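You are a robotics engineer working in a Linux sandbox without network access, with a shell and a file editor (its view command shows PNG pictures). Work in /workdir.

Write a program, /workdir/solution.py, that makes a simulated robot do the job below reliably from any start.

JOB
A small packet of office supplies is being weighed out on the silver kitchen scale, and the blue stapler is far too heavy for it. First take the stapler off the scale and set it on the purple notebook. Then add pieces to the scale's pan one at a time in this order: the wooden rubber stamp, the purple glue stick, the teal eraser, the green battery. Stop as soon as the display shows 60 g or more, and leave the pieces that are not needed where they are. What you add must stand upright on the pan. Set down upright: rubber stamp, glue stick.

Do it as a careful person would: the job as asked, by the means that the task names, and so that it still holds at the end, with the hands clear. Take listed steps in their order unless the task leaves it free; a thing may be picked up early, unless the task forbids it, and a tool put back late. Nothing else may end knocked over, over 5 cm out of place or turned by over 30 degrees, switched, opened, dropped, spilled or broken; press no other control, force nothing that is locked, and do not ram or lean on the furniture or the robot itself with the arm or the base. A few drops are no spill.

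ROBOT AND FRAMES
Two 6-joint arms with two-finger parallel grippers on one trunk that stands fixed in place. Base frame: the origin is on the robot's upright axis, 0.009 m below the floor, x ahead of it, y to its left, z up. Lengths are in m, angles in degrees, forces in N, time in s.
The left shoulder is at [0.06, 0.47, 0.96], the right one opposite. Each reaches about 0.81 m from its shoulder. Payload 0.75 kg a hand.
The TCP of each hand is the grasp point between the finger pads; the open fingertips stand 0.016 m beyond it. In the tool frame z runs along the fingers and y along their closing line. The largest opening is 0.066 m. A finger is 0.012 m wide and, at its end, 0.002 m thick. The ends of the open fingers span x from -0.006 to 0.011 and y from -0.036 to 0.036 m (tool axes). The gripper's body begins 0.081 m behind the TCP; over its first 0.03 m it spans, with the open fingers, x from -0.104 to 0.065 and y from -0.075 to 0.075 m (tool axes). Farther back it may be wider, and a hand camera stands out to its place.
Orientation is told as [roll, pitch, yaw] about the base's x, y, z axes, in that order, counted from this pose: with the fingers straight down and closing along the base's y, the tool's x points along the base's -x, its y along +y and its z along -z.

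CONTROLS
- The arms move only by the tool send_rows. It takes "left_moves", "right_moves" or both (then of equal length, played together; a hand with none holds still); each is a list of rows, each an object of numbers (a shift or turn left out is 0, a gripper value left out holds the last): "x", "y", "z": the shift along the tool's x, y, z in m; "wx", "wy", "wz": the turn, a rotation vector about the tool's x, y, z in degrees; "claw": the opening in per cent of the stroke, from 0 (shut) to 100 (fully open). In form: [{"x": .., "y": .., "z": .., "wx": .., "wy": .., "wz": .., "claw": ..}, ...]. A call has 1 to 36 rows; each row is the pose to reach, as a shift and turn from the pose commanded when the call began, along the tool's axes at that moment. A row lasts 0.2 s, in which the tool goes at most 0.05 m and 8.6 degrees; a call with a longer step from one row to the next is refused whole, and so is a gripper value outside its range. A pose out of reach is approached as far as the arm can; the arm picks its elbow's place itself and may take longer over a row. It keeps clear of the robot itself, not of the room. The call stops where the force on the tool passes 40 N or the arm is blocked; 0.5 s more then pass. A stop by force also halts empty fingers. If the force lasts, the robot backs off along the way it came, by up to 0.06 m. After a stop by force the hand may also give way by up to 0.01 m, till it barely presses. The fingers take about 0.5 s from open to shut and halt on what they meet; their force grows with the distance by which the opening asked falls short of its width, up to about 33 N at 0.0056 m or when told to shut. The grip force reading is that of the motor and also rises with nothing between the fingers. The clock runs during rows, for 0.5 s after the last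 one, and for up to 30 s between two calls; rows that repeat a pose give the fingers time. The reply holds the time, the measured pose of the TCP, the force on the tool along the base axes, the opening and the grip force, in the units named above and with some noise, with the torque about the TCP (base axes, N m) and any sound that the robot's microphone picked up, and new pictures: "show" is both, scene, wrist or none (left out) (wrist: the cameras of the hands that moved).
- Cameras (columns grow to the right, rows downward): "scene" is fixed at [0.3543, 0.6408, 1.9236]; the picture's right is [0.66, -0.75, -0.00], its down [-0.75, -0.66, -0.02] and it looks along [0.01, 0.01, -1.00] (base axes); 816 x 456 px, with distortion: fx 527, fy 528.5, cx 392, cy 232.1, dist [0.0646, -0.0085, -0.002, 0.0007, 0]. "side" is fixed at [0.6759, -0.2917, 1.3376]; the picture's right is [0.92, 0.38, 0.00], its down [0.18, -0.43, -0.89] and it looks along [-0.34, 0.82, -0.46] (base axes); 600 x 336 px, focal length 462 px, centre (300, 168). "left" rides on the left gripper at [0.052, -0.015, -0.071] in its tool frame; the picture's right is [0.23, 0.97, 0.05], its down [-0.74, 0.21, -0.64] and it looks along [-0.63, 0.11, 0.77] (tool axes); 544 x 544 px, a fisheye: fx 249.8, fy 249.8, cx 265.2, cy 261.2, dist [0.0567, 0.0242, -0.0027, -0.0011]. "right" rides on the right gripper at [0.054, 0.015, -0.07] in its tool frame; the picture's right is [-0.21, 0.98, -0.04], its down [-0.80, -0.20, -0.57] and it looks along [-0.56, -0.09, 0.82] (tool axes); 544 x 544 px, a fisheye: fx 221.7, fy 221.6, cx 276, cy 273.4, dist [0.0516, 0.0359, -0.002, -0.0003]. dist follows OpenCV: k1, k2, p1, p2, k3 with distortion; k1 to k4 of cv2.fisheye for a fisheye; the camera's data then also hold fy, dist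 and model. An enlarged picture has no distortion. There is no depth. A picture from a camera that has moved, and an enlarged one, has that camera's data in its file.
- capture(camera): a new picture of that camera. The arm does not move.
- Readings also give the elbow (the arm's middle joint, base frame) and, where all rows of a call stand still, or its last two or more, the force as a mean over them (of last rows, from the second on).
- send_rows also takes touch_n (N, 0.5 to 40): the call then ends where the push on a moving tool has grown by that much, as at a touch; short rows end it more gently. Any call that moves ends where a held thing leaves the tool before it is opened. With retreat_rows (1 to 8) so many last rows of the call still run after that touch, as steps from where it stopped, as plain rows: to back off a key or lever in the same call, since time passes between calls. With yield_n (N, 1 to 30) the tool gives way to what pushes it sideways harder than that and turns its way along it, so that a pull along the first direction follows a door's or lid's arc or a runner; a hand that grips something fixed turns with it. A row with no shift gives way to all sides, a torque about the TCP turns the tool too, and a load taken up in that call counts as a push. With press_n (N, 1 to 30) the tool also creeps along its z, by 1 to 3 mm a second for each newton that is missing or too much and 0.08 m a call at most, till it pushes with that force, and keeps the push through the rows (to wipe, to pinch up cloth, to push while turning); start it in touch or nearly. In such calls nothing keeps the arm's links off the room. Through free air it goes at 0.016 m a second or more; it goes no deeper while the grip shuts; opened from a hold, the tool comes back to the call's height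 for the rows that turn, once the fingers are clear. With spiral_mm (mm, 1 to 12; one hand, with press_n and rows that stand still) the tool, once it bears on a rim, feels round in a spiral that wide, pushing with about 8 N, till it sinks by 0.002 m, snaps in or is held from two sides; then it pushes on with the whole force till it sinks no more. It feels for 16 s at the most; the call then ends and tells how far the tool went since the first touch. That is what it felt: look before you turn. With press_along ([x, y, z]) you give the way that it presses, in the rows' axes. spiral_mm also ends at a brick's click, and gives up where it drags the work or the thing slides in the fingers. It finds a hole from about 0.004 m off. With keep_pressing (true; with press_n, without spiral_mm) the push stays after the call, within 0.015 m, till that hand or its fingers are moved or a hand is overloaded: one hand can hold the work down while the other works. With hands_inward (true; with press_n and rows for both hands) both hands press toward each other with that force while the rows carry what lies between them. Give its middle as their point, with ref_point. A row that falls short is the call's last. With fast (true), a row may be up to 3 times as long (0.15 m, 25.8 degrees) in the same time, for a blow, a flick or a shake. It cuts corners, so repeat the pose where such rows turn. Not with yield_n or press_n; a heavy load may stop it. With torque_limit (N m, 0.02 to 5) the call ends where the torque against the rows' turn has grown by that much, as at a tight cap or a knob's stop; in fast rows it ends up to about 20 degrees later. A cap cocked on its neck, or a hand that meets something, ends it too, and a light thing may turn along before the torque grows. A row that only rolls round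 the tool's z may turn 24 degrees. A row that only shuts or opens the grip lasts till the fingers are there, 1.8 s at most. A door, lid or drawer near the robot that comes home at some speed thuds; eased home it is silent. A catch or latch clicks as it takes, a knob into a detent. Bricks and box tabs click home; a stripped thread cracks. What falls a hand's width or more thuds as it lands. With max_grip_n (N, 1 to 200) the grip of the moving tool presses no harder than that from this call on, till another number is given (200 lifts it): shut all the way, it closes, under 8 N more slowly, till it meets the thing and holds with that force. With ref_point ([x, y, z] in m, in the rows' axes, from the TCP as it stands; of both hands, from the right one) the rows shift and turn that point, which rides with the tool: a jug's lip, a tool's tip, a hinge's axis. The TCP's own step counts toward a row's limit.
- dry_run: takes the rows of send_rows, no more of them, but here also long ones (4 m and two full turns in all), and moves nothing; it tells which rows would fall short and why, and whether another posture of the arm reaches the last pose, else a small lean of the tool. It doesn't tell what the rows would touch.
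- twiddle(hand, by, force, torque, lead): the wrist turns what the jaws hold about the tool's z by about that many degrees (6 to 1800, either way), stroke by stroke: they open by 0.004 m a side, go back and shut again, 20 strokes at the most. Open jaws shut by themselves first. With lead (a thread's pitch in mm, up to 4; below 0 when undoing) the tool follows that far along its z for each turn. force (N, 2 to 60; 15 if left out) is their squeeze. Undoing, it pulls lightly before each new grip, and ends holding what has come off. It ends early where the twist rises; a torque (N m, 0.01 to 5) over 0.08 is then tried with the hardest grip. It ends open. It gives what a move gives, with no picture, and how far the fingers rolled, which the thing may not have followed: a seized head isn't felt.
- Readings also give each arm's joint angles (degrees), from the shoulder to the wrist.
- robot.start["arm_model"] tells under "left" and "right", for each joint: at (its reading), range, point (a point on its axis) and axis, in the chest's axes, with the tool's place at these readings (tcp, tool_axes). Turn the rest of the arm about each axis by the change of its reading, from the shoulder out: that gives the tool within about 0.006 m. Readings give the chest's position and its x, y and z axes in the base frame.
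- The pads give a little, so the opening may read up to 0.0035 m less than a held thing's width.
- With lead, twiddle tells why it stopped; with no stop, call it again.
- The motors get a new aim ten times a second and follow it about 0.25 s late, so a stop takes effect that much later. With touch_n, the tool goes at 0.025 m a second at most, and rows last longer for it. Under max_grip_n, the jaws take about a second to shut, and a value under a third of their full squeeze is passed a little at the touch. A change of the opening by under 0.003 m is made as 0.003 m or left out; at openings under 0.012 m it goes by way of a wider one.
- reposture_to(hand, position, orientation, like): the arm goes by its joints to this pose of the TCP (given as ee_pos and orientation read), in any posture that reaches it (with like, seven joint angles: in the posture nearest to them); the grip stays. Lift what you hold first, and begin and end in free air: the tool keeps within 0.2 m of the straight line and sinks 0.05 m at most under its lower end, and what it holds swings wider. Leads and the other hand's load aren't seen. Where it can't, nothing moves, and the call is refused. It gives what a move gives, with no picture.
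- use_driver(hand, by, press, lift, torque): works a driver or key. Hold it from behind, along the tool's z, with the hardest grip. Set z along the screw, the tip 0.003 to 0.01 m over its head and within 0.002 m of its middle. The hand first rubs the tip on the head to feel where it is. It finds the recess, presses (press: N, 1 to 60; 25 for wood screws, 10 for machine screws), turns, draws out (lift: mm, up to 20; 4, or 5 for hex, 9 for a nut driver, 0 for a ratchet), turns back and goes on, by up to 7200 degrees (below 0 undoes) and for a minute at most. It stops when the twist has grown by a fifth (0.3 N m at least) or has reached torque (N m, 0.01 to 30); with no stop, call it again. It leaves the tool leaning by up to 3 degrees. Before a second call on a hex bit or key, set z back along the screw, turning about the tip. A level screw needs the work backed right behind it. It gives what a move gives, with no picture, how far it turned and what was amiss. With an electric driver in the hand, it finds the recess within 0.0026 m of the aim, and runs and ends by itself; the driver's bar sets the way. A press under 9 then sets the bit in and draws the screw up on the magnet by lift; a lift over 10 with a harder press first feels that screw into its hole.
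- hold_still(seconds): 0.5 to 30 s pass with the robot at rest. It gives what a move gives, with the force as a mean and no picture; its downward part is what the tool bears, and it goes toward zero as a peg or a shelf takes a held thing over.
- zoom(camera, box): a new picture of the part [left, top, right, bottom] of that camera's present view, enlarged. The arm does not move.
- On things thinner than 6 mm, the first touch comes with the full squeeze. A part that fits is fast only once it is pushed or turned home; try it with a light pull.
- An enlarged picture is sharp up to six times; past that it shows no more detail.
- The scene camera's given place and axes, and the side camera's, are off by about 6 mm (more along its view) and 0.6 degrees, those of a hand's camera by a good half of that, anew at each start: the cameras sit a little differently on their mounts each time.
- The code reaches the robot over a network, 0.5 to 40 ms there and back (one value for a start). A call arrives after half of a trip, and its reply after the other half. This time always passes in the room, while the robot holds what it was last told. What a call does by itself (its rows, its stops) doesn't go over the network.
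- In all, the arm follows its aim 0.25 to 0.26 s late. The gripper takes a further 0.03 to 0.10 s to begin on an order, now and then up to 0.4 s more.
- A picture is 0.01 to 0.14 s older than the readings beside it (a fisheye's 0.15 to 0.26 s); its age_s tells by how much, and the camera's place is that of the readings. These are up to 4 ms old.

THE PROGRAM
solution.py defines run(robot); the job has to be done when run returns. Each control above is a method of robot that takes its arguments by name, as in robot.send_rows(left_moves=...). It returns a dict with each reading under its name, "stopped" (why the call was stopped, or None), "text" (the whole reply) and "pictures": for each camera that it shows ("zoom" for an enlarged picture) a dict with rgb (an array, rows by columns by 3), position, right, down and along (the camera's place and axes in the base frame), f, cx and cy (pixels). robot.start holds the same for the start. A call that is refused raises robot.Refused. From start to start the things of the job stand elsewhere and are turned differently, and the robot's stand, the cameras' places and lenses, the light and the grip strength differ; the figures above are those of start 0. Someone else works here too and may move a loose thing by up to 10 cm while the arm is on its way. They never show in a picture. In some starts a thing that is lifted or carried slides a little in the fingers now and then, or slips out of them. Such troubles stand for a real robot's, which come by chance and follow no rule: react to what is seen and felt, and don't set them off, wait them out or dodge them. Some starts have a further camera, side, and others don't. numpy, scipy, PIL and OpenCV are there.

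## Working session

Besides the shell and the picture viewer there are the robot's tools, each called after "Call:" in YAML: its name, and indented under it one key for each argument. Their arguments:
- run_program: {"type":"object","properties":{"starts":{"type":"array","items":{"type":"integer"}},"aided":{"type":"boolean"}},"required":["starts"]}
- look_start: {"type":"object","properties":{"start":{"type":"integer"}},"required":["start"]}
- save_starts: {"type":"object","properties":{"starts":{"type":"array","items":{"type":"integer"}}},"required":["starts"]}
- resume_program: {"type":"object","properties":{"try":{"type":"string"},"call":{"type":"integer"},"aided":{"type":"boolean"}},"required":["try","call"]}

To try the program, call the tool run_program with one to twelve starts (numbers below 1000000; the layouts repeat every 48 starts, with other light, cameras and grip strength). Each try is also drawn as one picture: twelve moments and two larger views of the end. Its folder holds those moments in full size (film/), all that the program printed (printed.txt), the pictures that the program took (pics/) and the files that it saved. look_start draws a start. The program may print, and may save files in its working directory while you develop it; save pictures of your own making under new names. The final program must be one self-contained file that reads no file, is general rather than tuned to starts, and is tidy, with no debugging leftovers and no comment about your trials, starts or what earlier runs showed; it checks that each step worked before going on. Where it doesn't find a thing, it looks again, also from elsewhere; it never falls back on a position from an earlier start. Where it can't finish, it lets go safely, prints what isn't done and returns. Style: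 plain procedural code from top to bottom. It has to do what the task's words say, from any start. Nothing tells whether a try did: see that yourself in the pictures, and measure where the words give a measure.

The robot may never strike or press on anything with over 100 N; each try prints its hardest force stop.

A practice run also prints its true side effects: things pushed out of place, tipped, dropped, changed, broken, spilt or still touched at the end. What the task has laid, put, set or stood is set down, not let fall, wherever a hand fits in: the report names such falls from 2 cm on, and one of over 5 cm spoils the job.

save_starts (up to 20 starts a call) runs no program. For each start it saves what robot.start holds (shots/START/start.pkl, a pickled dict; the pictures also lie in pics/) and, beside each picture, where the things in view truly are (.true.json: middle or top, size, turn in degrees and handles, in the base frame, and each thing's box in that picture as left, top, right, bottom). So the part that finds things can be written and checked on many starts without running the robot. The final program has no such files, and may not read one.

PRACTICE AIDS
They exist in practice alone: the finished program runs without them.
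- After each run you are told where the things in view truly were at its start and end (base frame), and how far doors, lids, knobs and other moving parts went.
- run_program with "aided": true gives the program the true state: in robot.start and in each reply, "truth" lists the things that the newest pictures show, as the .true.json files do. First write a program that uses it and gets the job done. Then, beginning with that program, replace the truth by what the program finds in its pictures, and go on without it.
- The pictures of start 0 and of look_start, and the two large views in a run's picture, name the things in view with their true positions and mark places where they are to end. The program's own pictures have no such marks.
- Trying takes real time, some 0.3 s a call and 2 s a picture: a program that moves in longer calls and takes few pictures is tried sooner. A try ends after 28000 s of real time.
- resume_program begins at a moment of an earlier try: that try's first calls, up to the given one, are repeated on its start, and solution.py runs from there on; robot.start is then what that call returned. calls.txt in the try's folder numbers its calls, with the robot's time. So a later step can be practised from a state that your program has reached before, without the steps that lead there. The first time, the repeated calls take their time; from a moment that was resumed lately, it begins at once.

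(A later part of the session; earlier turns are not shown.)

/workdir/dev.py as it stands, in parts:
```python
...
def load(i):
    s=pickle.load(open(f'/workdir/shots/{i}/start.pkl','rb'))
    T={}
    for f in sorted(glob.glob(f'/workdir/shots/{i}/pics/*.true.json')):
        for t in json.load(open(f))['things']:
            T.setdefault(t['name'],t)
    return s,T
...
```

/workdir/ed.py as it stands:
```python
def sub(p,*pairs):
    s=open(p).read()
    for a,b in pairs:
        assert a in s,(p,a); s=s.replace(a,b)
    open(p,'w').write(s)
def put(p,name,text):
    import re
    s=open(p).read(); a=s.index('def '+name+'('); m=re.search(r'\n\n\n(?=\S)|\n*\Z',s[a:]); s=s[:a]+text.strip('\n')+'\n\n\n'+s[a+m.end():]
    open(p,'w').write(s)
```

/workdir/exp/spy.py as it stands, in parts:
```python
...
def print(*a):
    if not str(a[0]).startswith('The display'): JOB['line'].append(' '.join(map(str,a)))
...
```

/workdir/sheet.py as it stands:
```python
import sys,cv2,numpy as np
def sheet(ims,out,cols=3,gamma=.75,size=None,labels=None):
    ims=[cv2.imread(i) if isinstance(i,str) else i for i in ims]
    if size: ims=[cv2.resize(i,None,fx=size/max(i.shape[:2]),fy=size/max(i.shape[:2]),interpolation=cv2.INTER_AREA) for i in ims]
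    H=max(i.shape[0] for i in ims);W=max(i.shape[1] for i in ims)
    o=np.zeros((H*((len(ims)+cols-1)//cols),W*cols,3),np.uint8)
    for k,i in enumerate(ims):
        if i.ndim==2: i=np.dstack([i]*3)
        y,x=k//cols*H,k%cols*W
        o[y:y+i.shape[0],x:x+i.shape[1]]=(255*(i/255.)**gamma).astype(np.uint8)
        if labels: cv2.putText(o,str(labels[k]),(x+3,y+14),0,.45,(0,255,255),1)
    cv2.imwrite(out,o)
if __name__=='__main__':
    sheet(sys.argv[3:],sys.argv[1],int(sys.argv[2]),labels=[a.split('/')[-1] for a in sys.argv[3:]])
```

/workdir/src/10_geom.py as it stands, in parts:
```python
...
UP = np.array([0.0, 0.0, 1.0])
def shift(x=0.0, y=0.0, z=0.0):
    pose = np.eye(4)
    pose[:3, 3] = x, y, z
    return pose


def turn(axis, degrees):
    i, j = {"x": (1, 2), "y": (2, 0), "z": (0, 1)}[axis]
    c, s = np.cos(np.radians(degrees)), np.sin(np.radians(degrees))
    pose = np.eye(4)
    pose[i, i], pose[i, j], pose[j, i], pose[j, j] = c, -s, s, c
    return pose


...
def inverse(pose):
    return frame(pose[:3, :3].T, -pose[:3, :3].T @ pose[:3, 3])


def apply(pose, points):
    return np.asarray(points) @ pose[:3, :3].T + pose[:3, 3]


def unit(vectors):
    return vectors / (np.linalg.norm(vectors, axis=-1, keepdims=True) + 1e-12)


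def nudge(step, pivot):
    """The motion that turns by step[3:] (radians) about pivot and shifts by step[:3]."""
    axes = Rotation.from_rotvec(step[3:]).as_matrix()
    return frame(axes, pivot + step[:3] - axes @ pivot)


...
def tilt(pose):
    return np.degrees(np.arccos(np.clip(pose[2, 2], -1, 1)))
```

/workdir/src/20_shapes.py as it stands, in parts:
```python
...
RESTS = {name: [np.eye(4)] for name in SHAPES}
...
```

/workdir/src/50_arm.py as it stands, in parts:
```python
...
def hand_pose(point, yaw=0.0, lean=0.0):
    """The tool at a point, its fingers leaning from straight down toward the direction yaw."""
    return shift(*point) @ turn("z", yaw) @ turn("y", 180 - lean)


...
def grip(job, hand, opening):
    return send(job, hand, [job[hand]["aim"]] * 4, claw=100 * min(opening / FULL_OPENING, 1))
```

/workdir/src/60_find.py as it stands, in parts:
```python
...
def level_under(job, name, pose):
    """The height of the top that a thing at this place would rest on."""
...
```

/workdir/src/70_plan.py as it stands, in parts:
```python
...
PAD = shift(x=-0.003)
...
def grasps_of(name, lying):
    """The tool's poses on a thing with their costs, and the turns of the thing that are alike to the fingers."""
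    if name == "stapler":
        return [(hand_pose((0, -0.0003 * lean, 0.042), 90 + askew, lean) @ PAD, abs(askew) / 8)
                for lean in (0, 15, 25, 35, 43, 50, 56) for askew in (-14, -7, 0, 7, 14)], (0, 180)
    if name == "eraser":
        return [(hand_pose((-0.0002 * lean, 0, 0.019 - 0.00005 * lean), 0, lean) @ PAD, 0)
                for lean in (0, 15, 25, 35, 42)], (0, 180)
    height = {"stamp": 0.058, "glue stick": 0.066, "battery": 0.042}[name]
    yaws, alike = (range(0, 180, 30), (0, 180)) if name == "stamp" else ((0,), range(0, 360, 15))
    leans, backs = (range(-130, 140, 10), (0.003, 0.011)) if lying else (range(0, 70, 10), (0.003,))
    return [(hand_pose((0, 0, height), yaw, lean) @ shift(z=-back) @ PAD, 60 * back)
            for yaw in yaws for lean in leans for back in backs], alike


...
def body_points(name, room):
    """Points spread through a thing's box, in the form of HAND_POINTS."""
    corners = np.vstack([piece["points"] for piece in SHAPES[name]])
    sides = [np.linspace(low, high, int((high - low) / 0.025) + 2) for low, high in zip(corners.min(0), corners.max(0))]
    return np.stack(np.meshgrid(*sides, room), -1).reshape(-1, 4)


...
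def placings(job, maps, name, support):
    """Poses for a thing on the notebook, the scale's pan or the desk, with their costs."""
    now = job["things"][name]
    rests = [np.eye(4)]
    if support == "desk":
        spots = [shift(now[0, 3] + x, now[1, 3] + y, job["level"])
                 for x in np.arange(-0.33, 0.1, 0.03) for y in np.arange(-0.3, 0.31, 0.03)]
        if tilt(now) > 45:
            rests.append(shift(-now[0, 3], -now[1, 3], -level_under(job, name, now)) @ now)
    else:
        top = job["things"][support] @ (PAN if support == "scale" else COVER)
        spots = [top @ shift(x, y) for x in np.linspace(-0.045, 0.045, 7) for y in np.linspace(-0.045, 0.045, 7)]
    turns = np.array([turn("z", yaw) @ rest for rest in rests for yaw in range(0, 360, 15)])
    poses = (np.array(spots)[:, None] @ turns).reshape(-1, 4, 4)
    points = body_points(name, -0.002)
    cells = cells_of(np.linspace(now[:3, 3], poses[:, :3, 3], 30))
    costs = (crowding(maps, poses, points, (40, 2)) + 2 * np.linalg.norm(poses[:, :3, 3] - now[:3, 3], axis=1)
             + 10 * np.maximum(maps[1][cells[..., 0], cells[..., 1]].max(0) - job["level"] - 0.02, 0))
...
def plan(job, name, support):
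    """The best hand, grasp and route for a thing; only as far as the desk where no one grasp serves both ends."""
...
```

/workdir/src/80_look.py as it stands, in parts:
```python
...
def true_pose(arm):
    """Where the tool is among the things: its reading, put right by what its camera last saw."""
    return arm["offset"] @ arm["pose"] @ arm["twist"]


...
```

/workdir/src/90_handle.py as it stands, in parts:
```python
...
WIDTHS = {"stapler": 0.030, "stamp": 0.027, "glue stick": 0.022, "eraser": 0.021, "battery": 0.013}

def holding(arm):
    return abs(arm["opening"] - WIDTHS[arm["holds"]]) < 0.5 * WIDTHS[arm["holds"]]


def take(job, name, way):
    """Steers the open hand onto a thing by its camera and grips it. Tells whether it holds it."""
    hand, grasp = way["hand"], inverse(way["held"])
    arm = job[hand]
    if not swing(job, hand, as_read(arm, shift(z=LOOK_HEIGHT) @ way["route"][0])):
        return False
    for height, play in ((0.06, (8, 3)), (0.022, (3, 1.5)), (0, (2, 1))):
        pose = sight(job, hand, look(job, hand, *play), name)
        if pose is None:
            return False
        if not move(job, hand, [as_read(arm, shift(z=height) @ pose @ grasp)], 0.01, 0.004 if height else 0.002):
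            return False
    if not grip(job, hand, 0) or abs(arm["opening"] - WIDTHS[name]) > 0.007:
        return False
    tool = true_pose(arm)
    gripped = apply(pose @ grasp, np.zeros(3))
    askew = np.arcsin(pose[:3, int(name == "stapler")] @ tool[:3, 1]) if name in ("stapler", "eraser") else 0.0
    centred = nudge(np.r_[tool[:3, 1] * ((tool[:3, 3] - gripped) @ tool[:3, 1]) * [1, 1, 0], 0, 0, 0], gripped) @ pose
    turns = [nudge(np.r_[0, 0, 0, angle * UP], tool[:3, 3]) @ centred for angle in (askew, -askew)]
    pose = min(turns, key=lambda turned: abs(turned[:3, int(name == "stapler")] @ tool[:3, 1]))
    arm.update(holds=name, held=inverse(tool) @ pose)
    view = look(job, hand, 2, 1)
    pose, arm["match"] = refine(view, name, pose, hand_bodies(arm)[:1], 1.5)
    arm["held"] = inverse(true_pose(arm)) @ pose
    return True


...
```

Call:
run_program:
  starts: [124,125,126,127,128,129,130,131]

```text
start 124: the program ran to its end; ended at 40 s after 35 calls; force stops 0; side effects: none; picture: runs/013_start124/film.png
truly, at the start (base frame, m): stapler middle [0.573, -0.057, 0.774], turned -92.0 degrees; notebook middle [0.456, 0.19, 0.747], turned -5.0 degrees; rubber stamp middle [0.245, -0.038, 0.779], turned 10.0 degrees; kitchen scale pan top [0.573, -0.057, 0.758], turned -92.0 degrees; glue stick middle [0.461, -0.219, 0.789], turned -18.0 degrees; eraser middle [0.363, -0.163, 0.746], turned -56.0 degrees; kitchen scale tare button middle [0.468, -0.108, 0.759], slid to -0.0 (shut 0.0, open 0.002); punch lever middle [0.543, -0.343, 0.806], turned to -0.0 degrees (shut 0.0, open 30.0); stapler arm middle [0.567, -0.057, 0.797], turned to -0.0 degrees (shut 0.0, open 6.0); battery middle [0.568, -0.182, 0.747], turned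 -106.0 degrees; hole punch middle [0.534, -0.341, 0.764], turned -107.0 degrees; kitchen scale middle [0.555, -0.056, 0.749], turned -92.0 degrees; clear key middle [0.651, -0.305, 0.756], slid to -0.0 (shut 0.0, open 0.002); zero key middle [0.648, -0.331, 0.756], slid to -0.0 (shut 0.0, open 0.002); equals key middle [0.645, -0.358, 0.756], slid to -0.0 (shut 0.0, open 0.002); plus key middle [0.641, -0.385, 0.756], slid to -0.0 (shut 0.0, open 0.002)
truly, at the end (base frame, m): stapler middle [0.565, 0.072, 0.763], turned -92.0 degrees; notebook middle [0.456, 0.19, 0.747], turned -5.0 degrees; rubber stamp middle [0.245, -0.038, 0.779], turned 10.0 degrees; kitchen scale pan top [0.573, -0.057, 0.758], turned -92.0 degrees; glue stick middle [0.461, -0.219, 0.789], turned -18.0 degrees; punch lever middle [0.543, -0.343, 0.806], turned to -0.0 degrees (shut 0.0, open 30.0); hole punch middle [0.534, -0.341, 0.764], turned -107.0 degrees; eraser middle [0.363, -0.163, 0.746], turned -56.0 degrees
truly, parts that move: kitchen scale tare button slides from 0 (shut) to 2 (open) mm: -0 at the start, -0 to -0 on the way, -0 at the end; punch lever turns from 0 (shut) to 30 (open) degrees: -0 at the start, -0 to -0 on the way, -0 at the end; stapler arm turns from 0 (shut) to 6 (open) degrees: -0 at the start, -0 to -0 on the way, -0 at the end; clear key slides from 0 (shut) to 2 (open) mm: -0 at the start, -0 to -0 on the way, -0 at the end; zero key slides from 0 (shut) to 2 (open) mm: -0 at the start, -0 to -0 on the way, -0 at the end; equals key slides from 0 (shut) to 2 (open) mm: -0 at the start, -0 to -0 on the way, -0 at the end; plus key slides from 0 (shut) to 2 (open) mm: -0 at the start, -0 to -0 on the way, -0 at the end; punch pins slides from 0 (shut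) to 8 (open) mm: -0 at the start, -0 to -0 on the way, -0 at the end
stapl r10 STOP 24 carry stopped in row 4 (right hand): the held  Xcarry@25 stapl None The packet is not weighed out: there is no way to bring the stapler onto the notebook.

start 125: the program ran to its end; ended at 126 s after 122 calls; force stops 0; side effects: none; picture: runs/013_start125/film.png
truly, at the start (base frame, m): stapler middle [0.603, -0.15, 0.792], turned -79.0 degrees; notebook middle [0.531, 0.078, 0.764], turned -6.0 degrees; rubber stamp middle [0.332, -0.117, 0.797], turned -46.0 degrees; kitchen scale pan top [0.603, -0.15, 0.776], turned -79.0 degrees; glue stick middle [0.437, -0.269, 0.806], turned -83.0 degrees; eraser middle [0.381, -0.226, 0.764], turned -84.0 degrees; kitchen scale tare button middle [0.511, -0.224, 0.777], slid to -0.0 (shut 0.0, open 0.002); stapler arm middle [0.597, -0.152, 0.815], turned to -0.0 degrees (shut 0.0, open 6.0); battery middle [0.568, -0.307, 0.765], turned -107.0 degrees; punch lever middle [0.558, -0.442, 0.824], turned to -0.0 degrees (shut 0.0, open 30.0); kitchen scale middle [0.586, -0.154, 0.767], turned -79.0 degrees; hole punch middle [0.549, -0.439, 0.781], turned -112.0 degrees
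truly, at the end (base frame, m): stapler middle [0.53, 0.047, 0.787], turned -52.0 degrees; notebook middle [0.531, 0.078, 0.764], turned -6.0 degrees; rubber stamp middle [0.631, -0.13, 0.815], turned -109.0 degrees; kitchen scale pan top [0.603, -0.15, 0.776], turned -79.0 degrees; glue stick middle [0.58, -0.182, 0.824], turned -79.0 degrees; punch lever middle [0.558, -0.442, 0.824], turned to -0.0 degrees (shut 0.0, open 30.0); hole punch middle [0.549, -0.439, 0.781], turned -112.0 degrees; eraser middle [0.381, -0.226, 0.764], turned -84.0 degrees; kitchen scale tare button middle [0.511, -0.224, 0.777], slid to -0.0 (shut 0.0, open 0.002); battery middle [0.568, -0.307, 0.765], turned -107.0 degrees
truly, parts that move: kitchen scale tare button slides from 0 (shut) to 2 (open) mm: -0 at the start, -0 to -0 on the way, -0 at the end; stapler arm turns from 0 (shut) to 6 (open) degrees: -0 at the start, -0 to -0 on the way, -0 at the end; punch lever turns from 0 (shut) to 30 (open) degrees: -0 at the start, -0 to -0 on the way, -0 at the end; punch pins slides from 0 (shut) to 8 (open) mm: -0 at the start, -0 to -0 on the way, -0 at the end; four key slides from 0 (shut) to 2 (open) mm: -0 at the start, -0 to -0 on the way, -0 at the end; seven key slides from 0 (shut) to 2 (open) mm: -0 at the start, -0 to -0 on the way, -0 at the end; one key slides from 0 (shut) to 2 (open) mm: -0 at the start, -0 to -0 on the way, -0 at the end; clear key slides from 0 (shut) to 2 (open) mm: -0 at the start, -0 to -0 on the way, -0 at the end
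stapl r4 g3 =0 | stamp r5 s6/7 g-1 =45 | glue  r2 g-2 =85 | Done.

start 126: the program ran to its end; ended at 133 s after 137 calls; force stops 0; side effects: none; picture: runs/013_start126/film.png
truly, at the start (base frame, m): stapler middle [0.529, -0.103, 0.781], turned -87.0 degrees; notebook middle [0.445, 0.138, 0.753], turned -5.0 degrees; rubber stamp middle [0.252, -0.012, 0.786], turned 61.0 degrees; kitchen scale pan top [0.529, -0.103, 0.765], turned -87.0 degrees; glue stick middle [0.332, -0.31, 0.795], turned -97.0 degrees; punch lever middle [0.518, -0.364, 0.813], turned to -0.0 degrees (shut 0.0, open 30.0); kitchen scale tare button middle [0.428, -0.164, 0.766], slid to -0.0 (shut 0.0, open 0.002); punch pins middle [0.494, -0.387, 0.789], slid to -0.0 (shut 0.0, open 0.008); stapler arm middle [0.522, -0.104, 0.804], turned to -0.0 degrees (shut 0.0, open 6.0); eraser middle [0.304, -0.16, 0.753], turned -49.0 degrees; battery middle [0.549, -0.26, 0.754], turned -54.0 degrees; hole punch middle [0.511, -0.371, 0.77], turned -46.0 degrees; kitchen scale middle [0.511, -0.104, 0.756], turned -87.0 degrees; clear key middle [0.654, -0.334, 0.762], slid to -0.0 (shut 0.0, open 0.002); zero key middle [0.645, -0.359, 0.762], slid to -0.0 (shut 0.0, open 0.002); equals key middle [0.636, -0.385, 0.762], slid to -0.0 (shut 0.0, open 0.002)
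truly, at the end (base frame, m): stapler middle [0.447, 0.124, 0.776], turned -36.0 degrees; notebook middle [0.445, 0.138, 0.753], turned -5.0 degrees; rubber stamp middle [0.544, -0.072, 0.804], turned -12.0 degrees; kitchen scale pan top [0.529, -0.103, 0.765], turned -87.0 degrees; glue stick middle [0.512, -0.138, 0.813], turned -96.0 degrees; punch pins middle [0.494, -0.387, 0.789], slid to -0.0 (shut 0.0, open 0.008); punch lever middle [0.518, -0.364, 0.813], turned to -0.0 degrees (shut 0.0, open 30.0); hole punch middle [0.511, -0.371, 0.77], turned -46.0 degrees; eraser middle [0.304, -0.16, 0.753], turned -49.0 degrees; plus key middle [0.627, -0.41, 0.762], slid to -0.0 (shut 0.0, open 0.002); kitchen scale tare button middle [0.428, -0.164, 0.766], slid to -0.0 (shut 0.0, open 0.002)
truly, parts that move: punch lever turns from 0 (shut) to 30 (open) degrees: -0 at the start, -0 to -0 on the way, -0 at the end; kitchen scale tare button slides from 0 (shut) to 2 (open) mm: -0 at the start, -0 to -0 on the way, -0 at the end; punch pins slides from 0 (shut) to 8 (open) mm: -0 at the start, -0 to -0 on the way, -0 at the end; stapler arm turns from 0 (shut) to 6 (open) degrees: -0 at the start, -0 to -0 on the way, -0 at the end; clear key slides from 0 (shut) to 2 (open) mm: -0 at the start, -0 to -0 on the way, -0 at the end; zero key slides from 0 (shut) to 2 (open) mm: -0 at the start, -0 to -0 on the way, -0 at the end; equals key slides from 0 (shut) to 2 (open) mm: -0 at the start, -0 to -0 on the way, -0 at the end; plus key slides from 0 (shut) to 2 (open) mm: -0 at the start, -0 to -0 on the way, -0 at the end
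stapl r4 s5/1 g2 =0 | stamp r4 g0 =45 | glue  r2 s11/5 s20/0 g7 =85 | Done.

start 127: the program ran to its end; ended at 159 s after 143 calls; force stops 0; side effects: none; picture: runs/013_start127/film.png
truly, at the start (base frame, m): stapler middle [0.541, 0.088, 0.791], turned -78.0 degrees; notebook middle [0.405, 0.298, 0.763], turned 1.0 degrees; rubber stamp middle [0.324, 0.117, 0.796], turned 2.0 degrees; kitchen scale pan top [0.541, 0.088, 0.775], turned -78.0 degrees; glue stick middle [0.368, -0.146, 0.805], turned 93.0 degrees; eraser middle [0.324, -0.027, 0.763], turned -117.0 degrees; kitchen scale tare button middle [0.451, 0.012, 0.776], slid to -0.0 (shut 0.0, open 0.002); stapler arm middle [0.535, 0.086, 0.813], turned to -0.0 degrees (shut 0.0, open 6.0); punch lever middle [0.54, -0.198, 0.822], turned to -0.0 degrees (shut 0.0, open 30.0); punch pins middle [0.508, -0.207, 0.799], slid to -0.0 (shut 0.0, open 0.008); kitchen scale middle [0.524, 0.084, 0.766], turned -78.0 degrees; battery middle [0.568, -0.09, 0.764], turned -111.0 degrees; hole punch middle [0.531, -0.201, 0.78], turned -74.0 degrees; clear key middle [0.676, -0.162, 0.772], slid to -0.0 (shut 0.0, open 0.002); zero key middle [0.68, -0.189, 0.772], slid to -0.0 (shut 0.0, open 0.002); one key middle [0.701, -0.158, 0.772], slid to -0.0 (shut 0.0, open 0.002)
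truly, at the end (base frame, m): stapler middle [0.41, 0.297, 0.786], turned -28.0 degrees; notebook middle [0.405, 0.298, 0.763], turned 1.0 degrees; rubber stamp middle [0.55, 0.12, 0.814], turned 27.0 degrees; kitchen scale pan top [0.541, 0.088, 0.775], turned -78.0 degrees; glue stick middle [0.539, 0.041, 0.823], turned 138.0 degrees; stapler arm middle [0.407, 0.291, 0.808], turned to -0.0 degrees (shut 0.0, open 6.0); document middle [0.572, 0.583, 0.758], its own corners [[0.44, 0.707, 0.757], [0.411, 0.499, 0.759], [0.705, 0.458, 0.757], [0.734, 0.666, 0.759]], 100% lying open; punch pins middle [0.508, -0.207, 0.799], slid to -0.0 (shut 0.0, open 0.008); punch lever middle [0.54, -0.198, 0.822], turned to -0.0 degrees (shut 0.0, open 30.0); document middle [0.604, 0.617, 0.758], its own corners [[0.472, 0.743, 0.758], [0.441, 0.535, 0.757], [0.735, 0.492, 0.757], [0.766, 0.699, 0.763]], 100% lying open
truly, parts that move: kitchen scale tare button slides from 0 (shut) to 2 (open) mm: -0 at the start, -0 to -0 on the way, -0 at the end; stapler arm turns from 0 (shut) to 6 (open) degrees: -0 at the start, -0 to -0 on the way, -0 at the end; punch lever turns from 0 (shut) to 30 (open) degrees: -0 at the start, -0 to -0 on the way, -0 at the end; punch pins slides from 0 (shut) to 8 (open) mm: -0 at the start, -0 to -0 on the way, -0 at the end; clear key slides from 0 (shut) to 2 (open) mm: -0 at the start, -0 to -0 on the way, -0 at the end; zero key slides from 0 (shut) to 2 (open) mm: -0 at the start, -0 to -0 on the way, -0 at the end; one key slides from 0 (shut) to 2 (open) mm: -0 at the start, -0 to -0 on the way, -0 at the end; four key slides from 0 (shut) to 2 (open) mm: -0 at the start, -0 to -0 on the way, -0 at the end
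stapl l3 Xtake@18 stapl l2 g0 =0 | stamp l3 g-2 =45 | glue  l6 g2 =85 | Done.

start 128: the program ran to its end; ended at 139 s after 140 calls; force stops 0; side effects: none; picture: runs/013_start128/film.png
truly, at the start (base frame, m): stapler middle [0.501, -0.009, 0.782], turned -99.0 degrees; notebook middle [0.391, 0.232, 0.755], turned 3.0 degrees; rubber stamp middle [0.276, 0.019, 0.787], turned -81.0 degrees; kitchen scale pan top [0.501, -0.009, 0.766], turned -99.0 degrees; glue stick middle [0.348, -0.153, 0.797], turned -43.0 degrees; kitchen scale tare button middle [0.39, -0.047, 0.767], slid to -0.0 (shut 0.0, open 0.002); eraser middle [0.287, -0.086, 0.754], turned -93.0 degrees; stapler arm middle [0.494, -0.008, 0.805], turned to -0.0 degrees (shut 0.0, open 6.0); battery middle [0.458, -0.188, 0.755], turned -112.0 degrees; punch lever middle [0.501, -0.29, 0.814], turned to -0.0 degrees (shut 0.0, open 30.0); kitchen scale middle [0.483, -0.006, 0.757], turned -99.0 degrees; hole punch middle [0.492, -0.289, 0.772], turned -97.0 degrees; zero key middle [0.657, -0.212, 0.764], slid to -0.0 (shut 0.0, open 0.002); equals key middle [0.649, -0.238, 0.764], slid to -0.0 (shut 0.0, open 0.002); clear key middle [0.665, -0.186, 0.764], slid to -0.0 (shut 0.0, open 0.002); plus key middle [0.641, -0.263, 0.764], slid to -0.0 (shut 0.0, open 0.002)
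truly, at the end (base frame, m): stapler middle [0.394, 0.227, 0.777], turned -28.0 degrees; notebook middle [0.391, 0.232, 0.755], turned 3.0 degrees; rubber stamp middle [0.506, 0.02, 0.805], turned -24.0 degrees; kitchen scale pan top [0.501, -0.009, 0.766], turned -99.0 degrees; glue stick middle [0.482, -0.035, 0.815], turned -34.0 degrees; punch lever middle [0.501, -0.29, 0.814], turned to -0.0 degrees (shut 0.0, open 30.0); document middle [0.542, 0.502, 0.749], its own corners [[0.41, 0.627, 0.748], [0.38, 0.419, 0.751], [0.674, 0.377, 0.749], [0.704, 0.585, 0.751]], 100% lying open; hole punch middle [0.492, -0.289, 0.772], turned -97.0 degrees; stapler arm middle [0.391, 0.221, 0.8], turned to -0.0 degrees (shut 0.0, open 6.0); battery middle [0.458, -0.188, 0.755], turned -112.0 degrees
truly, parts that move: kitchen scale tare button slides from 0 (shut) to 2 (open) mm: -0 at the start, -0 to -0 on the way, -0 at the end; stapler arm turns from 0 (shut) to 6 (open) degrees: -0 at the start, -0 to -0 on the way, -0 at the end; punch lever turns from 0 (shut) to 30 (open) degrees: -0 at the start, -0 to -0 on the way, -0 at the end; zero key slides from 0 (shut) to 2 (open) mm: -0 at the start, -0 to -0 on the way, -0 at the end; equals key slides from 0 (shut) to 2 (open) mm: -0 at the start, -0 to -0 on the way, -0 at the end; clear key slides from 0 (shut) to 2 (open) mm: -0 at the start, -0 to -0 on the way, -0 at the end; plus key slides from 0 (shut) to 2 (open) mm: -0 at the start, -0 to -0 on the way, -0 at the end; punch pins slides from 0 (shut) to 8 (open) mm: -0 at the start, -0 to -0 on the way, -0 at the end
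stapl l4 g1 =0 | stamp l4 g-1 =45 | glue  r2 g0 =85 | Done.

start 129: the program ran to its end; ended at 157 s after 148 calls; force stops 0; side effects: none; picture: runs/013_start129/film.png
truly, at the start (base frame, m): stapler middle [0.53, -0.038, 0.779], turned -99.0 degrees; notebook middle [0.436, 0.196, 0.752], turned -167.0 degrees; rubber stamp middle [0.226, 0.081, 0.784], turned 86.0 degrees; kitchen scale pan top [0.53, -0.038, 0.763], turned -99.0 degrees; glue stick middle [0.384, -0.209, 0.794], turned 163.0 degrees; eraser middle [0.351, -0.116, 0.751], turned -53.0 degrees; kitchen scale tare button middle [0.418, -0.076, 0.764], slid to -0.0 (shut 0.0, open 0.002); stapler arm middle [0.523, -0.037, 0.802], turned to -0.0 degrees (shut 0.0, open 6.0); battery middle [0.483, -0.216, 0.752], turned -65.0 degrees; punch lever middle [0.492, -0.337, 0.811], turned to -0.0 degrees (shut 0.0, open 30.0); kitchen scale middle [0.512, -0.036, 0.754], turned -99.0 degrees; hole punch middle [0.484, -0.334, 0.769], turned -110.0 degrees
truly, at the end (base frame, m): stapler middle [0.433, 0.194, 0.774], turned -167.0 degrees; notebook middle [0.436, 0.196, 0.752], turned -167.0 degrees; rubber stamp middle [0.537, -0.01, 0.802], turned -144.0 degrees; kitchen scale pan top [0.53, -0.038, 0.763], turned -99.0 degrees; glue stick middle [0.51, -0.078, 0.812], turned -172.0 degrees; punch lever middle [0.492, -0.337, 0.811], turned to -0.0 degrees (shut 0.0, open 30.0); punch pins middle [0.461, -0.326, 0.787], slid to -0.0 (shut 0.0, open 0.008); hole punch middle [0.484, -0.334, 0.769], turned -110.0 degrees; battery middle [0.483, -0.216, 0.752], turned -65.0 degrees; stapler arm middle [0.431, 0.201, 0.797], turned to -0.0 degrees (shut 0.0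, open 6.0)
truly, parts that move: kitchen scale tare button slides from 0 (shut) to 2 (open) mm: -0 at the start, -0 to -0 on the way, -0 at the end; stapler arm turns from 0 (shut) to 6 (open) degrees: -0 at the start, -0 to -0 on the way, -0 at the end; punch lever turns from 0 (shut) to 30 (open) degrees: -0 at the start, -0 to -0 on the way, -0 at the end; clear key slides from 0 (shut) to 2 (open) mm: -0 at the start, -0 to -0 on the way, -0 at the end; one key slides from 0 (shut) to 2 (open) mm: -0 at the start, -0 to -0 on the way, -0 at the end; four key slides from 0 (shut) to 2 (open) mm: -0 at the start, -0 to -0 on the way, -0 at the end; seven key slides from 0 (shut) to 2 (open) mm: -0 at the start, -0 to -0 on the way, -0 at the end; punch pins slides from 0 (shut) to 8 (open) mm: -0 at the start, -0 to -0 on the way, -0 at the end
stapl l8 g0 =0 | stamp l6 g0 =45 | glue  r3 g0 =85 | Done.

start 130: the program ran to its end; ended at 150 s after 139 calls; force stops 0; side effects: none; picture: runs/013_start130/film.png
truly, at the start (base frame, m): stapler middle [0.55, -0.101, 0.784], turned -111.0 degrees; notebook middle [0.461, 0.156, 0.757], turned -15.0 degrees; rubber stamp middle [0.275, -0.027, 0.789], turned 64.0 degrees; kitchen scale pan top [0.55, -0.101, 0.768], turned -111.0 degrees; glue stick middle [0.349, -0.291, 0.799], turned 96.0 degrees; punch lever middle [0.526, -0.354, 0.816], turned to -0.0 degrees (shut 0.0, open 30.0); punch pins middle [0.496, -0.367, 0.792], slid to -0.0 (shut 0.0, open 0.008); battery middle [0.437, -0.278, 0.757], turned -74.0 degrees; kitchen scale tare button middle [0.433, -0.115, 0.769], slid to -0.0 (shut 0.0, open 0.002); eraser middle [0.319, -0.124, 0.756], turned -106.0 degrees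; stapler arm middle [0.543, -0.099, 0.807], turned to -0.0 degrees (shut 0.0, open 6.0); hole punch middle [0.518, -0.357, 0.774], turned -68.0 degrees; kitchen scale middle [0.533, -0.095, 0.759], turned -111.0 degrees; equals key middle [0.644, -0.382, 0.766], slid to -0.0 (shut 0.0, open 0.002); plus key middle [0.635, -0.407, 0.766], slid to -0.0 (shut 0.0, open 0.002); zero key middle [0.654, -0.356, 0.766], slid to -0.0 (shut 0.0, open 0.002)
truly, at the end (base frame, m): stapler middle [0.456, 0.126, 0.779], turned -57.0 degrees; notebook middle [0.461, 0.156, 0.757], turned -15.0 degrees; rubber stamp middle [0.562, -0.072, 0.807], turned -22.0 degrees; kitchen scale pan top [0.55, -0.101, 0.768], turned -111.0 degrees; glue stick middle [0.513, -0.117, 0.817], turned 105.0 degrees; punch pins middle [0.496, -0.367, 0.792], slid to -0.0 (shut 0.0, open 0.008); punch lever middle [0.526, -0.354, 0.816], turned to -0.0 degrees (shut 0.0, open 30.0); battery middle [0.437, -0.278, 0.757], turned -74.0 degrees; hole punch middle [0.518, -0.357, 0.774], turned -68.0 degrees
truly, parts that move: punch lever turns from 0 (shut) to 30 (open) degrees: -0 at the start, -0 to -0 on the way, -0 at the end; punch pins slides from 0 (shut) to 8 (open) mm: -0 at the start, -0 to -0 on the way, -0 at the end; kitchen scale tare button slides from 0 (shut) to 2 (open) mm: -0 at the start, -0 to -0 on the way, -0 at the end; stapler arm turns from 0 (shut) to 6 (open) degrees: -0 at the start, -0 to -0 on the way, -0 at the end; equals key slides from 0 (shut) to 2 (open) mm: -0 at the start, -0 to -0 on the way, -0 at the end; plus key slides from 0 (shut) to 2 (open) mm: -0 at the start, -0 to -0 on the way, -0 at the end; zero key slides from 0 (shut) to 2 (open) mm: -0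 at the start, -0 to -0 on the way, -0 at the end; clear key slides from 0 (shut) to 2 (open) mm: -0 at the start, -0 to -0 on the way, -0 at the end
stapl r7 Xtake@17 stapl r7 g0 =0 | stamp r4 g0 =45 | glue  r2 g2 =85 | Done.

start 131: the program ran to its end; ended at 136 s after 128 calls; force stops 0; side effects: none; picture: runs/013_start131/film.png
truly, at the start (base frame, m): stapler middle [0.516, -0.036, 0.775], turned -97.0 degrees; notebook middle [0.409, 0.191, 0.747], turned -8.0 degrees; rubber stamp middle [0.291, -0.007, 0.78], turned 92.0 degrees; kitchen scale pan top [0.516, -0.036, 0.759], turned -97.0 degrees; glue stick middle [0.316, -0.235, 0.789], turned -78.0 degrees; punch lever middle [0.489, -0.342, 0.806], turned to -0.0 degrees (shut 0.0, open 30.0); battery middle [0.458, -0.172, 0.748], turned -114.0 degrees; kitchen scale tare button middle [0.406, -0.078, 0.76], slid to -0.0 (shut 0.0, open 0.002); eraser middle [0.279, -0.107, 0.746], turned -90.0 degrees; hole punch middle [0.48, -0.341, 0.764], turned -97.0 degrees; stapler arm middle [0.509, -0.035, 0.797], turned to -0.0 degrees (shut 0.0, open 6.0); kitchen scale middle [0.498, -0.034, 0.75], turned -97.0 degrees; clear key middle [0.652, -0.302, 0.756], slid to -0.0 (shut 0.0, open 0.002); one key middle [0.673, -0.286, 0.756], slid to -0.0 (shut 0.0, open 0.002); zero key middle [0.669, -0.323, 0.756], slid to -0.0 (shut 0.0, open 0.002); four key middle [0.693, -0.27, 0.756], slid to -0.0 (shut 0.0, open 0.002)
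truly, at the end (base frame, m): stapler middle [0.409, 0.183, 0.77], turned -41.0 degrees; notebook middle [0.409, 0.191, 0.747], turned -8.0 degrees; rubber stamp middle [0.519, -0.02, 0.798], turned 52.0 degrees; kitchen scale pan top [0.516, -0.036, 0.759], turned -97.0 degrees; glue stick middle [0.484, -0.061, 0.807], turned -100.0 degrees; punch lever middle [0.489, -0.342, 0.806], turned to -0.0 degrees (shut 0.0, open 30.0); hole punch middle [0.48, -0.341, 0.764], turned -97.0 degrees; document middle [0.592, 0.451, 0.742], its own corners [[0.469, 0.585, 0.741], [0.425, 0.38, 0.743], [0.716, 0.318, 0.741], [0.76, 0.523, 0.743]], 100% lying open
truly, parts that move: punch lever turns from 0 (shut) to 30 (open) degrees: -0 at the start, -0 to -0 on the way, -0 at the end; kitchen scale tare button slides from 0 (shut) to 2 (open) mm: -0 at the start, -0 to -0 on the way, -0 at the end; stapler arm turns from 0 (shut) to 6 (open) degrees: -0 at the start, -0 to -0 on the way, -0 at the end; clear key slides from 0 (shut) to 2 (open) mm: -0 at the start, -0 to -0 on the way, -0 at the end; one key slides from 0 (shut) to 2 (open) mm: -0 at the start, -0 to -0 on the way, -0 at the end; zero key slides from 0 (shut) to 2 (open) mm: -0 at the start, -0 to -0 on the way, -0 at the end; four key slides from 0 (shut) to 2 (open) mm: -0 at the start, -0 to -0 on the way, -0 at the end; seven key slides from 0 (shut) to 2 (open) mm: -0 at the start, -0 to -0 on the way, -0 at the end
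stapl l6 s7/5 s11/5 g0 =0 | stamp r5 g-0 =45 | glue  r5 g1 =85 | Done.
```

```bash
cd /workdir && cat runs/013_start124/trace.txt; echo; cat runs/013_start124/calls.txt | cut -c1-200; cat dev.py | head -60; cat show.py
```

```text
 11 survey True L0.742 sl85 ne71 sp90 sm100 ge91 es64 bt96  scale[539 -49] noteb[444 198] stapl[558 -51] stamp[226 -32] glue [ 445 -214] erase[ 345 -156] batte[ 577 -181]L
 11 PLAN stapler right c9.9 lean 50 to [412 170 755]
 13 look r 0.95 [-10   2  -5] [ 0  2 -1] sight stapler 1.00 [0 0]
 15 look r 0.82 [-12   2  -5] [ 0  1 -1] sight stapler 0.94 [-1  0]
 17 look r 0.67 [-15   1  -6] [ 0  1 -1] sight stapler 0.57 [1 0]
 20 look r 0.58 [-15   1  -5] [ 0  1 -1]
 22 look r 0.64 [-15   3  -5] [ 0  1 -1] held 0.40 0.43/0.53 tilt 1 h 37 o 31.4 sup 0.00/0
 24 look r 1.00 [-15   3  -5] [ 0  1 -1] held 0.40 0.40/0.50 tilt 0 h 35 o 31.4 sup 0.00/0
 25 STOP stopped in row 4 (right hand): the held thing left the tool; the commanded pose is now the measured one
 25 FAIL carry
 36 survey True L0.742 sl93 ne64 sp61 sm100 ge90 es66 bt96  scale[539 -49] noteb[442 198] stapl[547  59]L stamp[226 -32] glue [ 445 -214] erase[ 345 -156] batte[ 529 -168]L
 36 PLAN stapler None
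1 3.6 s send_rows
2 8.3 s send_rows
3 8.3 s capture
4 8.4 s zoom
5 8.6 s zoom
6 8.8 s zoom
7 9.0 s zoom
8 9.3 s zoom
9 9.7 s zoom
10 9.9 s zoom
11 16.4 s send_rows
12 16.4 s capture
13 18.3 s send_rows
14 18.3 s capture
15 20.0 s send_rows
16 20.0 s capture
17 21.6 s send_rows
18 23.1 s send_rows
19 23.1 s capture
20 24.5 s send_rows
21 24.5 s capture
22 27.0 s send_rows
23 27.0 s capture
24 29.0 s send_rows
25 30.7 s send_rows
26 32.8 s send_rows
27 38.7 s send_rows
28 38.7 s capture
29 38.8 s zoom
30 39.1 s zoom
31 39.2 s zoom
32 39.5 s zoom
33 39.7 s zoom
34 40.2 s zoom
35 40.4 s zoom
import pickle, json, glob, numpy as np
def load(i):
    s=pickle.load(open(f'/workdir/shots/{i}/start.pkl','rb'))
    T={}
    for f in sorted(glob.glob(f'/workdir/shots/{i}/pics/*.true.json')):
        for t in json.load(open(f))['things']:
            T.setdefault(t['name'],t)
    return s,T
import cv2
from sheet import sheet
np.set_printoptions(precision=3,suppress=True,linewidth=200)
for _f in sorted(glob.glob('/workdir/src/*.py')): exec(compile(open(_f).read(),_f,'exec'))
NAMES={'kitchen scale':'scale','notebook':'notebook','stapler':'stapler','rubber stamp':'stamp','glue stick':'glue stick','eraser':'eraser','battery':'battery'}
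def true_poses(T):
    out={}
    for k,n in NAMES.items():
        if k not in T: continue
        t=T[k]; P=shift(*t['centre'][:2],t['foot_top_z'][0])@turn('z',t['yaw'])
        if n=='battery': P=shift(*t['centre'])@turn('z',t['yaw'])@turn('x',90)@shift(z=-.025)
        if n=='notebook': P=P@shift(x=.0035)
        out[n]=P
    if 'scale' not in out and 'stapler' in out: out['scale']=out['stapler']@shift(y=-.018,z=-.018)
    return out
def draw(view,bodies,screens=(),img=None,col=(0,255,255),k=1):
    if img is None: img=cv2.resize(np.ascontiguousarray(view['rgb'][...,::-1]),None,fx=k,fy=k,interpolation=cv2.INTER_CUBIC)
    P,N,C=outline(view,bodies,screens)
    for u in project(view,P): cv2.circle(img,tuple((((u+.5)*k-.5)*16).astype(int).tolist()),16,col,-1,cv2.LINE_AA,4)
    return img
from dev import *
import sys
ims=[];lab=[];cache={}
for a in sys.argv[1:]:
    run,idx=a.split(':'); d=sorted(glob.glob(f'runs/*_start{run}'))[-1]; L=pickle.load(open(d+'/log.pkl','rb'))
    for i in eval('['+idx+']'):
        t,n,k,r=L[i-1]
        if not r.get('pictures'): print('none',i,t,n); continue
        v=make_view(list(r['pictures'].values())[0]); im=np.ascontiguousarray(v['rgb'][...,::-1])
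        if 'state' in r:
            job=r['state']; arm=job[k['camera']]; v['pose']=r['view']['pose']
            im=draw(v,hand_bodies(arm),img=draw(v,bodies_of(job,[arm['holds']]),hand_bodies(arm)),col=(0,255,0))
        elif 'match' in r and r['match'][2][0] is not None:
            im=draw(v,[(SHAPES[r['match'][0]],r['match'][2][0])]); H,W=im.shape[:2]; im=im[:,(W-H)//2:(W+H)//2]
        ims.append(im); lab.append(f'{run}:{i} {t}')
sheet(ims,'tmp/a.png',min(4,len(ims)),size=400 if len(ims)>2 else 700,labels=lab)
```

View /workdir/runs/013_start124/film.png

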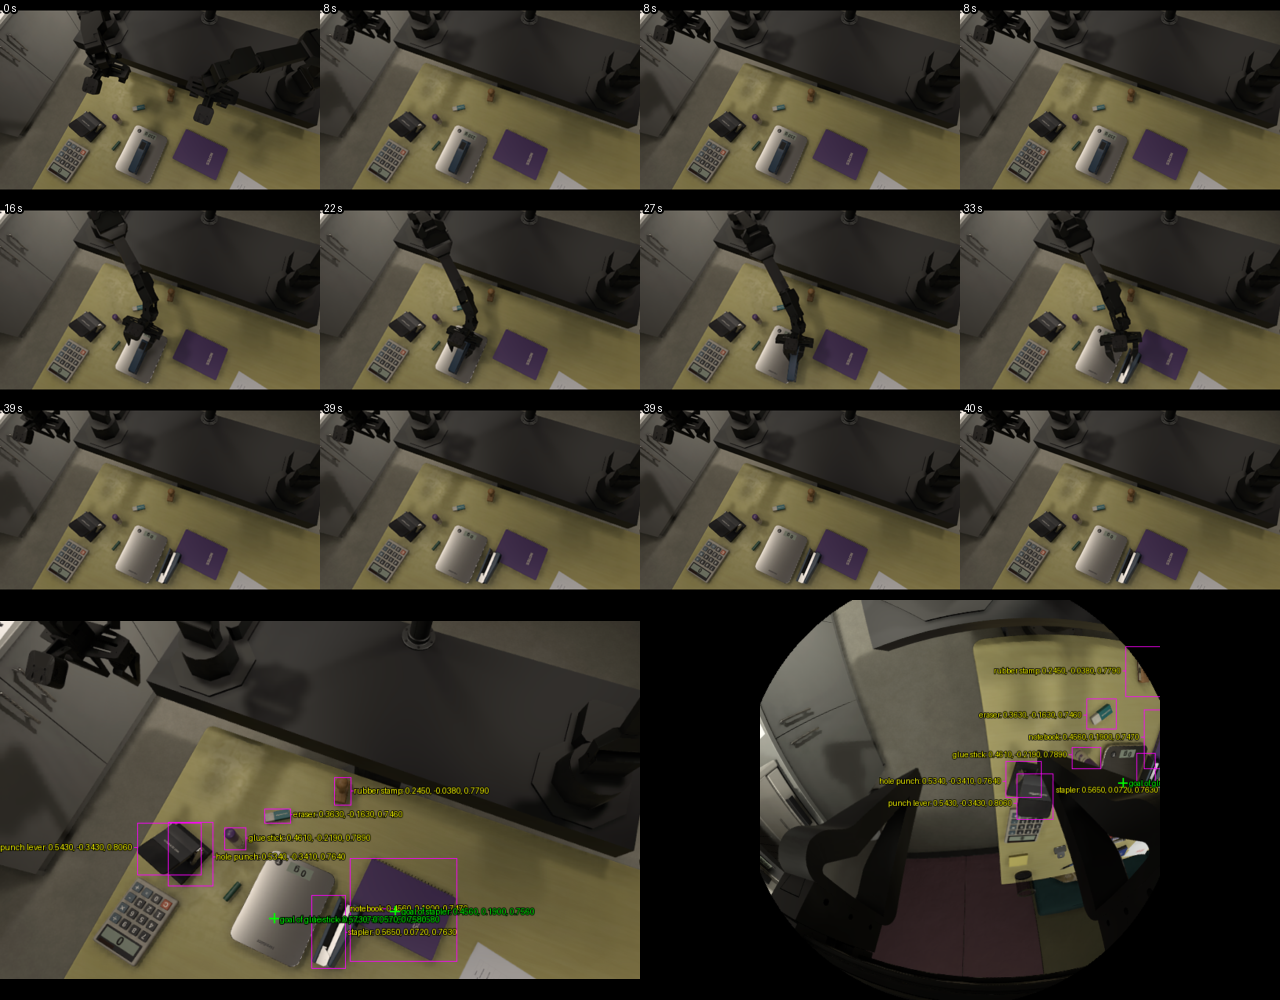

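```bash
cd /workdir && cat ed.py && python show.py 124:20,22,24,32 && python - <<'E'
import pickle
L=pickle.load(open('/workdir/runs/013_start124/log.pkl','rb'))
for i in (22,24,25,26):
    t,n,k,r=L[i]; print(i,t,n,len(k.get('right_moves',[])),r['right_ee_pos'],r['right_opening'],r['right_grip_force'],r['text'][:300].replace('\n',' | '))
E
```

```text
def sub(p,*pairs):
    s=open(p).read()
    for a,b in pairs:
        assert a in s,(p,a); s=s.replace(a,b)
    open(p,'w').write(s)
def put(p,name,text):
    import re
    s=open(p).read(); a=s.index('def '+name+'('); m=re.search(r'\n\n\n(?=\S)|\n*\Z',s[a:]); s=s[:a]+text.strip('\n')+'\n\n\n'+s[a+m.end():]
    open(p,'w').write(s)
22 carry send_rows 9 [0.5612, 0.016, 0.8258] 0.0314 33.1 clock: 27.0 | left_ee_pos: [0.2928, 0.5319, 1.0593] | left_orientation: [-0.9, 0.1, 14.9] | left_contact_force: [12.3, 3.7, 7.3] | left_torque: [-0.16, 0.31, 0.01] | left_opening: 0.0661 | left_grip_force: 0.2 | left_joint angles: [-15.7, -22.3, 0.0, 112.5, 0.9, 90.0, -0.8] | left_elbow: [0.004, 0.454, 1.26] | right_
24 carry send_rows 7 [0.552, 0.0595, 0.8312] 0.0 25.8 clock: 29.0 | left_ee_pos: [0.2928, 0.532, 1.0592] | left_orientation: [-0.9, 0.1, 14.9] | left_contact_force: [-3.3, -0.5, -2.9] | left_torque: [0.02, -0.26, 0.02] | left_opening: 0.0661 | left_grip_force: 0.1 | left_joint angles: [-15.7, -22.3, 0.0, 112.5, 0.9, 90.0, -0.8] | left_elbow: [0.004, 0.454, 1.26] | right
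25 let_go send_rows 4 [0.5523, 0.0597, 0.8314] 0.0658 0.1 clock: 30.7 | left_ee_pos: [0.2928, 0.532, 1.0592] | left_orientation: [-0.9, 0.1, 14.9] | left_contact_force: [-4.2, -0.6, -2.4] | left_mean force: [-3.6, -0.6, -3.13] | left_torque: [0.04, -0.27, 0.0] | left_opening: 0.0661 | left_grip_force: 0.1 | left_joint angles: [-15.7, -22.3, 0.0, 112.5, 0.9, 90.0, -0.8] | le
26 let_go send_rows 8 [0.5519, 0.0588, 0.9096] 0.0658 0.0 clock: 32.8 | left_ee_pos: [0.2928, 0.532, 1.0592] | left_orientation: [-0.9, 0.1, 14.9] | left_contact_force: [-4.1, -1.2, -2.0] | left_torque: [0.02, -0.28, 0.0] | left_opening: 0.0661 | left_grip_force: 0.1 | left_joint angles: [-15.7, -22.3, 0.0, 112.5, 0.9, 90.0, -0.8] | left_elbow: [0.004, 0.454, 1.26] | right_
```

View /workdir/tmp/a.png

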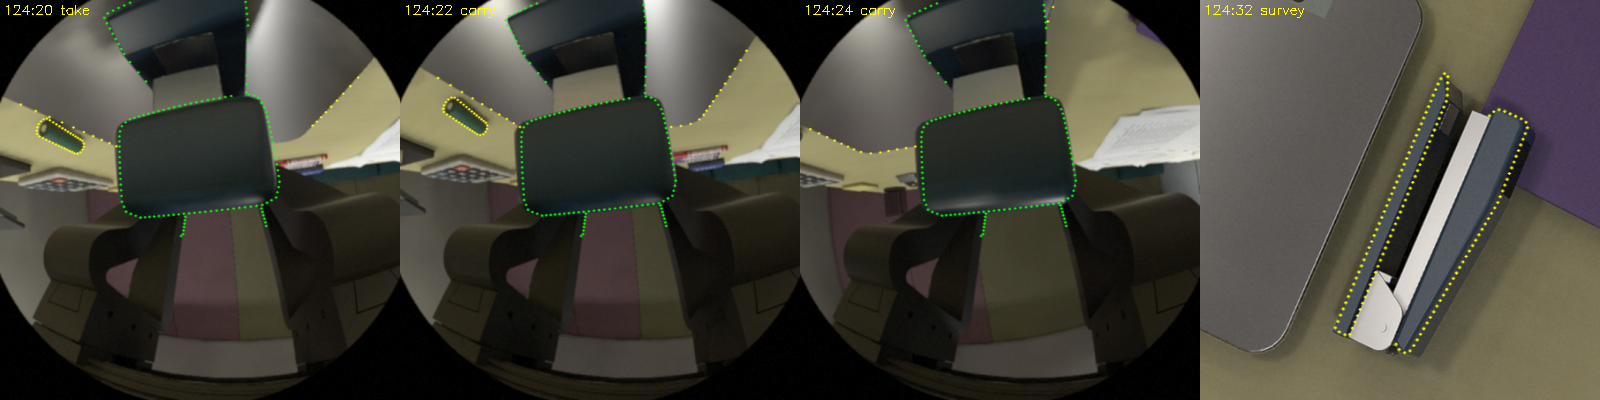

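```bash
cd /workdir && cp -r src tmp/src_v1 && python - <<'E'
from ed import *
sub('src/70_plan.py',
('''    if name == "stapler":
        return [(hand_pose((0, -0.0003 * lean, 0.042), 90 + askew, lean) @ PAD, abs(askew) / 8)
                for lean in (0, 15, 25, 35, 43, 50, 56) for askew in (-14, -7, 0, 7, 14)], (0, 180)
''','''    if name == "stapler":
        grasps = [(hand_pose((0, -0.0003 * lean, 0.032 if lying else 0.042), 90 + askew, lean) @ PAD, abs(askew) / 8)
                  for lean in (0, 15, 25, 35, 43, 50, 56) for askew in (-14, -7, 0, 7, 14)]
        if lying:
            return [(inverse(rest) @ turn("z", end) @ grasp, 2 * cost)
                    for rest in RESTS[name][1:] for end in (0, 180) for grasp, cost in grasps], (0,)
        return grasps, (0, 180)
'''),
('''    rests = [np.eye(4)]
    if support == "desk":
        spots = [shift(now[0, 3] + x, now[1, 3] + y, job["level"])
                 for x in np.arange(-0.33, 0.1, 0.03) for y in np.arange(-0.3, 0.31, 0.03)]
        if tilt(now) > 45:
            rests.append(shift(-now[0, 3], -now[1, 3], -level_under(job, name, now)) @ now)
''','''    rests = [np.eye(4)]
    if tilt(now) > 45 and support != "scale":
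        rests.append(shift(-now[0, 3], -now[1, 3], -level_under(job, name, now)) @ now)
    if support == "desk":
        spots = [shift(now[0, 3] + x, now[1, 3] + y, job["level"])
                 for x in np.arange(-0.33, 0.1, 0.03) for y in np.arange(-0.3, 0.31, 0.03)]
'''),
('''        rests.append(shift(-now[0, 3], -now[1, 3], -level_under(job, name, now)) @ now)
''','''        middle = apply(now, body_points(name, 0)[:, :3]).mean(0)
        rests.append(shift(-middle[0], -middle[1], -level_under(job, name, now)) @ now)
'''))
put('src/90_handle.py','holding','''
def holding(arm):
    return arm["opening"] > 0.5 * WIDTHS[arm["holds"]]


def squeezed(name, pose, grasp, tool):
    """A thing's pose once the jaws have centred it and, if its sides are flat, squared it."""
    across, point = unit(tool[:3, 1] * [1, 1, 0]), apply(pose, grasp[:3, 3])
    side = max([*pose[:3, :3].T, *-pose[:3, :3].T], key=lambda axis: axis @ across)
    askew = np.cross(side, across)[2] if name in ("stapler", "eraser") else 0.0
    return nudge(np.r_[across * ((tool[:3, 3] - point) @ across), askew * UP], point) @ pose
''')
sub('src/90_handle.py',
('''    if not grip(job, hand, 0) or abs(arm["opening"] - WIDTHS[name]) > 0.007:
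        return False
    tool = true_pose(arm)
    gripped = apply(pose @ grasp, np.zeros(3))
    askew = np.arcsin(pose[:3, int(name == "stapler")] @ tool[:3, 1]) if name in ("stapler", "eraser") else 0.0
    centred = nudge(np.r_[tool[:3, 1] * ((tool[:3, 3] - gripped) @ tool[:3, 1]) * [1, 1, 0], 0, 0, 0], gripped) @ pose
    turns = [nudge(np.r_[0, 0, 0, angle * UP], tool[:3, 3]) @ centred for angle in (askew, -askew)]
    pose = min(turns, key=lambda turned: abs(turned[:3, int(name == "stapler")] @ tool[:3, 1]))
    arm.update(holds=name, held=inverse(tool) @ pose)
''','''    on_side = name == "stapler" and tilt(pose) > 45
    if not grip(job, hand, 0) or abs(arm["opening"] - (0.05 if on_side else WIDTHS[name])) > 0.007:
        return False
    pose = squeezed(name, pose, grasp, true_pose(arm))
    arm.update(holds=name, held=inverse(true_pose(arm)) @ pose)
'''))
E
cat > tmp/replan.py <<'E'
from dev import *
import sys,time
run,idx,name=sys.argv[1:4]
d=sorted(glob.glob(f'runs/*_start{run}'))[-1]; L=pickle.load(open(d+'/log.pkl','rb'))
r=L[int(idx)-1][3]; job=dict(r['survey'],clutter=r['clutter'],bare=r['bare'],missed=[],eye=np.array(L[0][3]['pictures']['scene']['position']))
t=time.time(); b=plan(job,name,'notebook' if name=='stapler' else 'scale')
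print(time.time()-t, b and (b['hand'],b['cost'],180-tilt(b['route'][0]),180-tilt(b['route'][-1]),(b['route'][-1]@b['held'])))
E
python -c "exec(open('tmp/replan.py').read())" 124 36 stapler
```

```text
0.34304237365722656 ('left', np.float64(5.775560451597337), np.float64(34.99999999999997), np.float64(34.99999999999997), array([[-0.07 ,  0.601, -0.797,  0.466],
       [ 0.052,  0.8  ,  0.598,  0.196],
       [ 0.996, -0.   , -0.087,  0.776],
       [ 0.   ,  0.   ,  0.   ,  1.   ]]))
```

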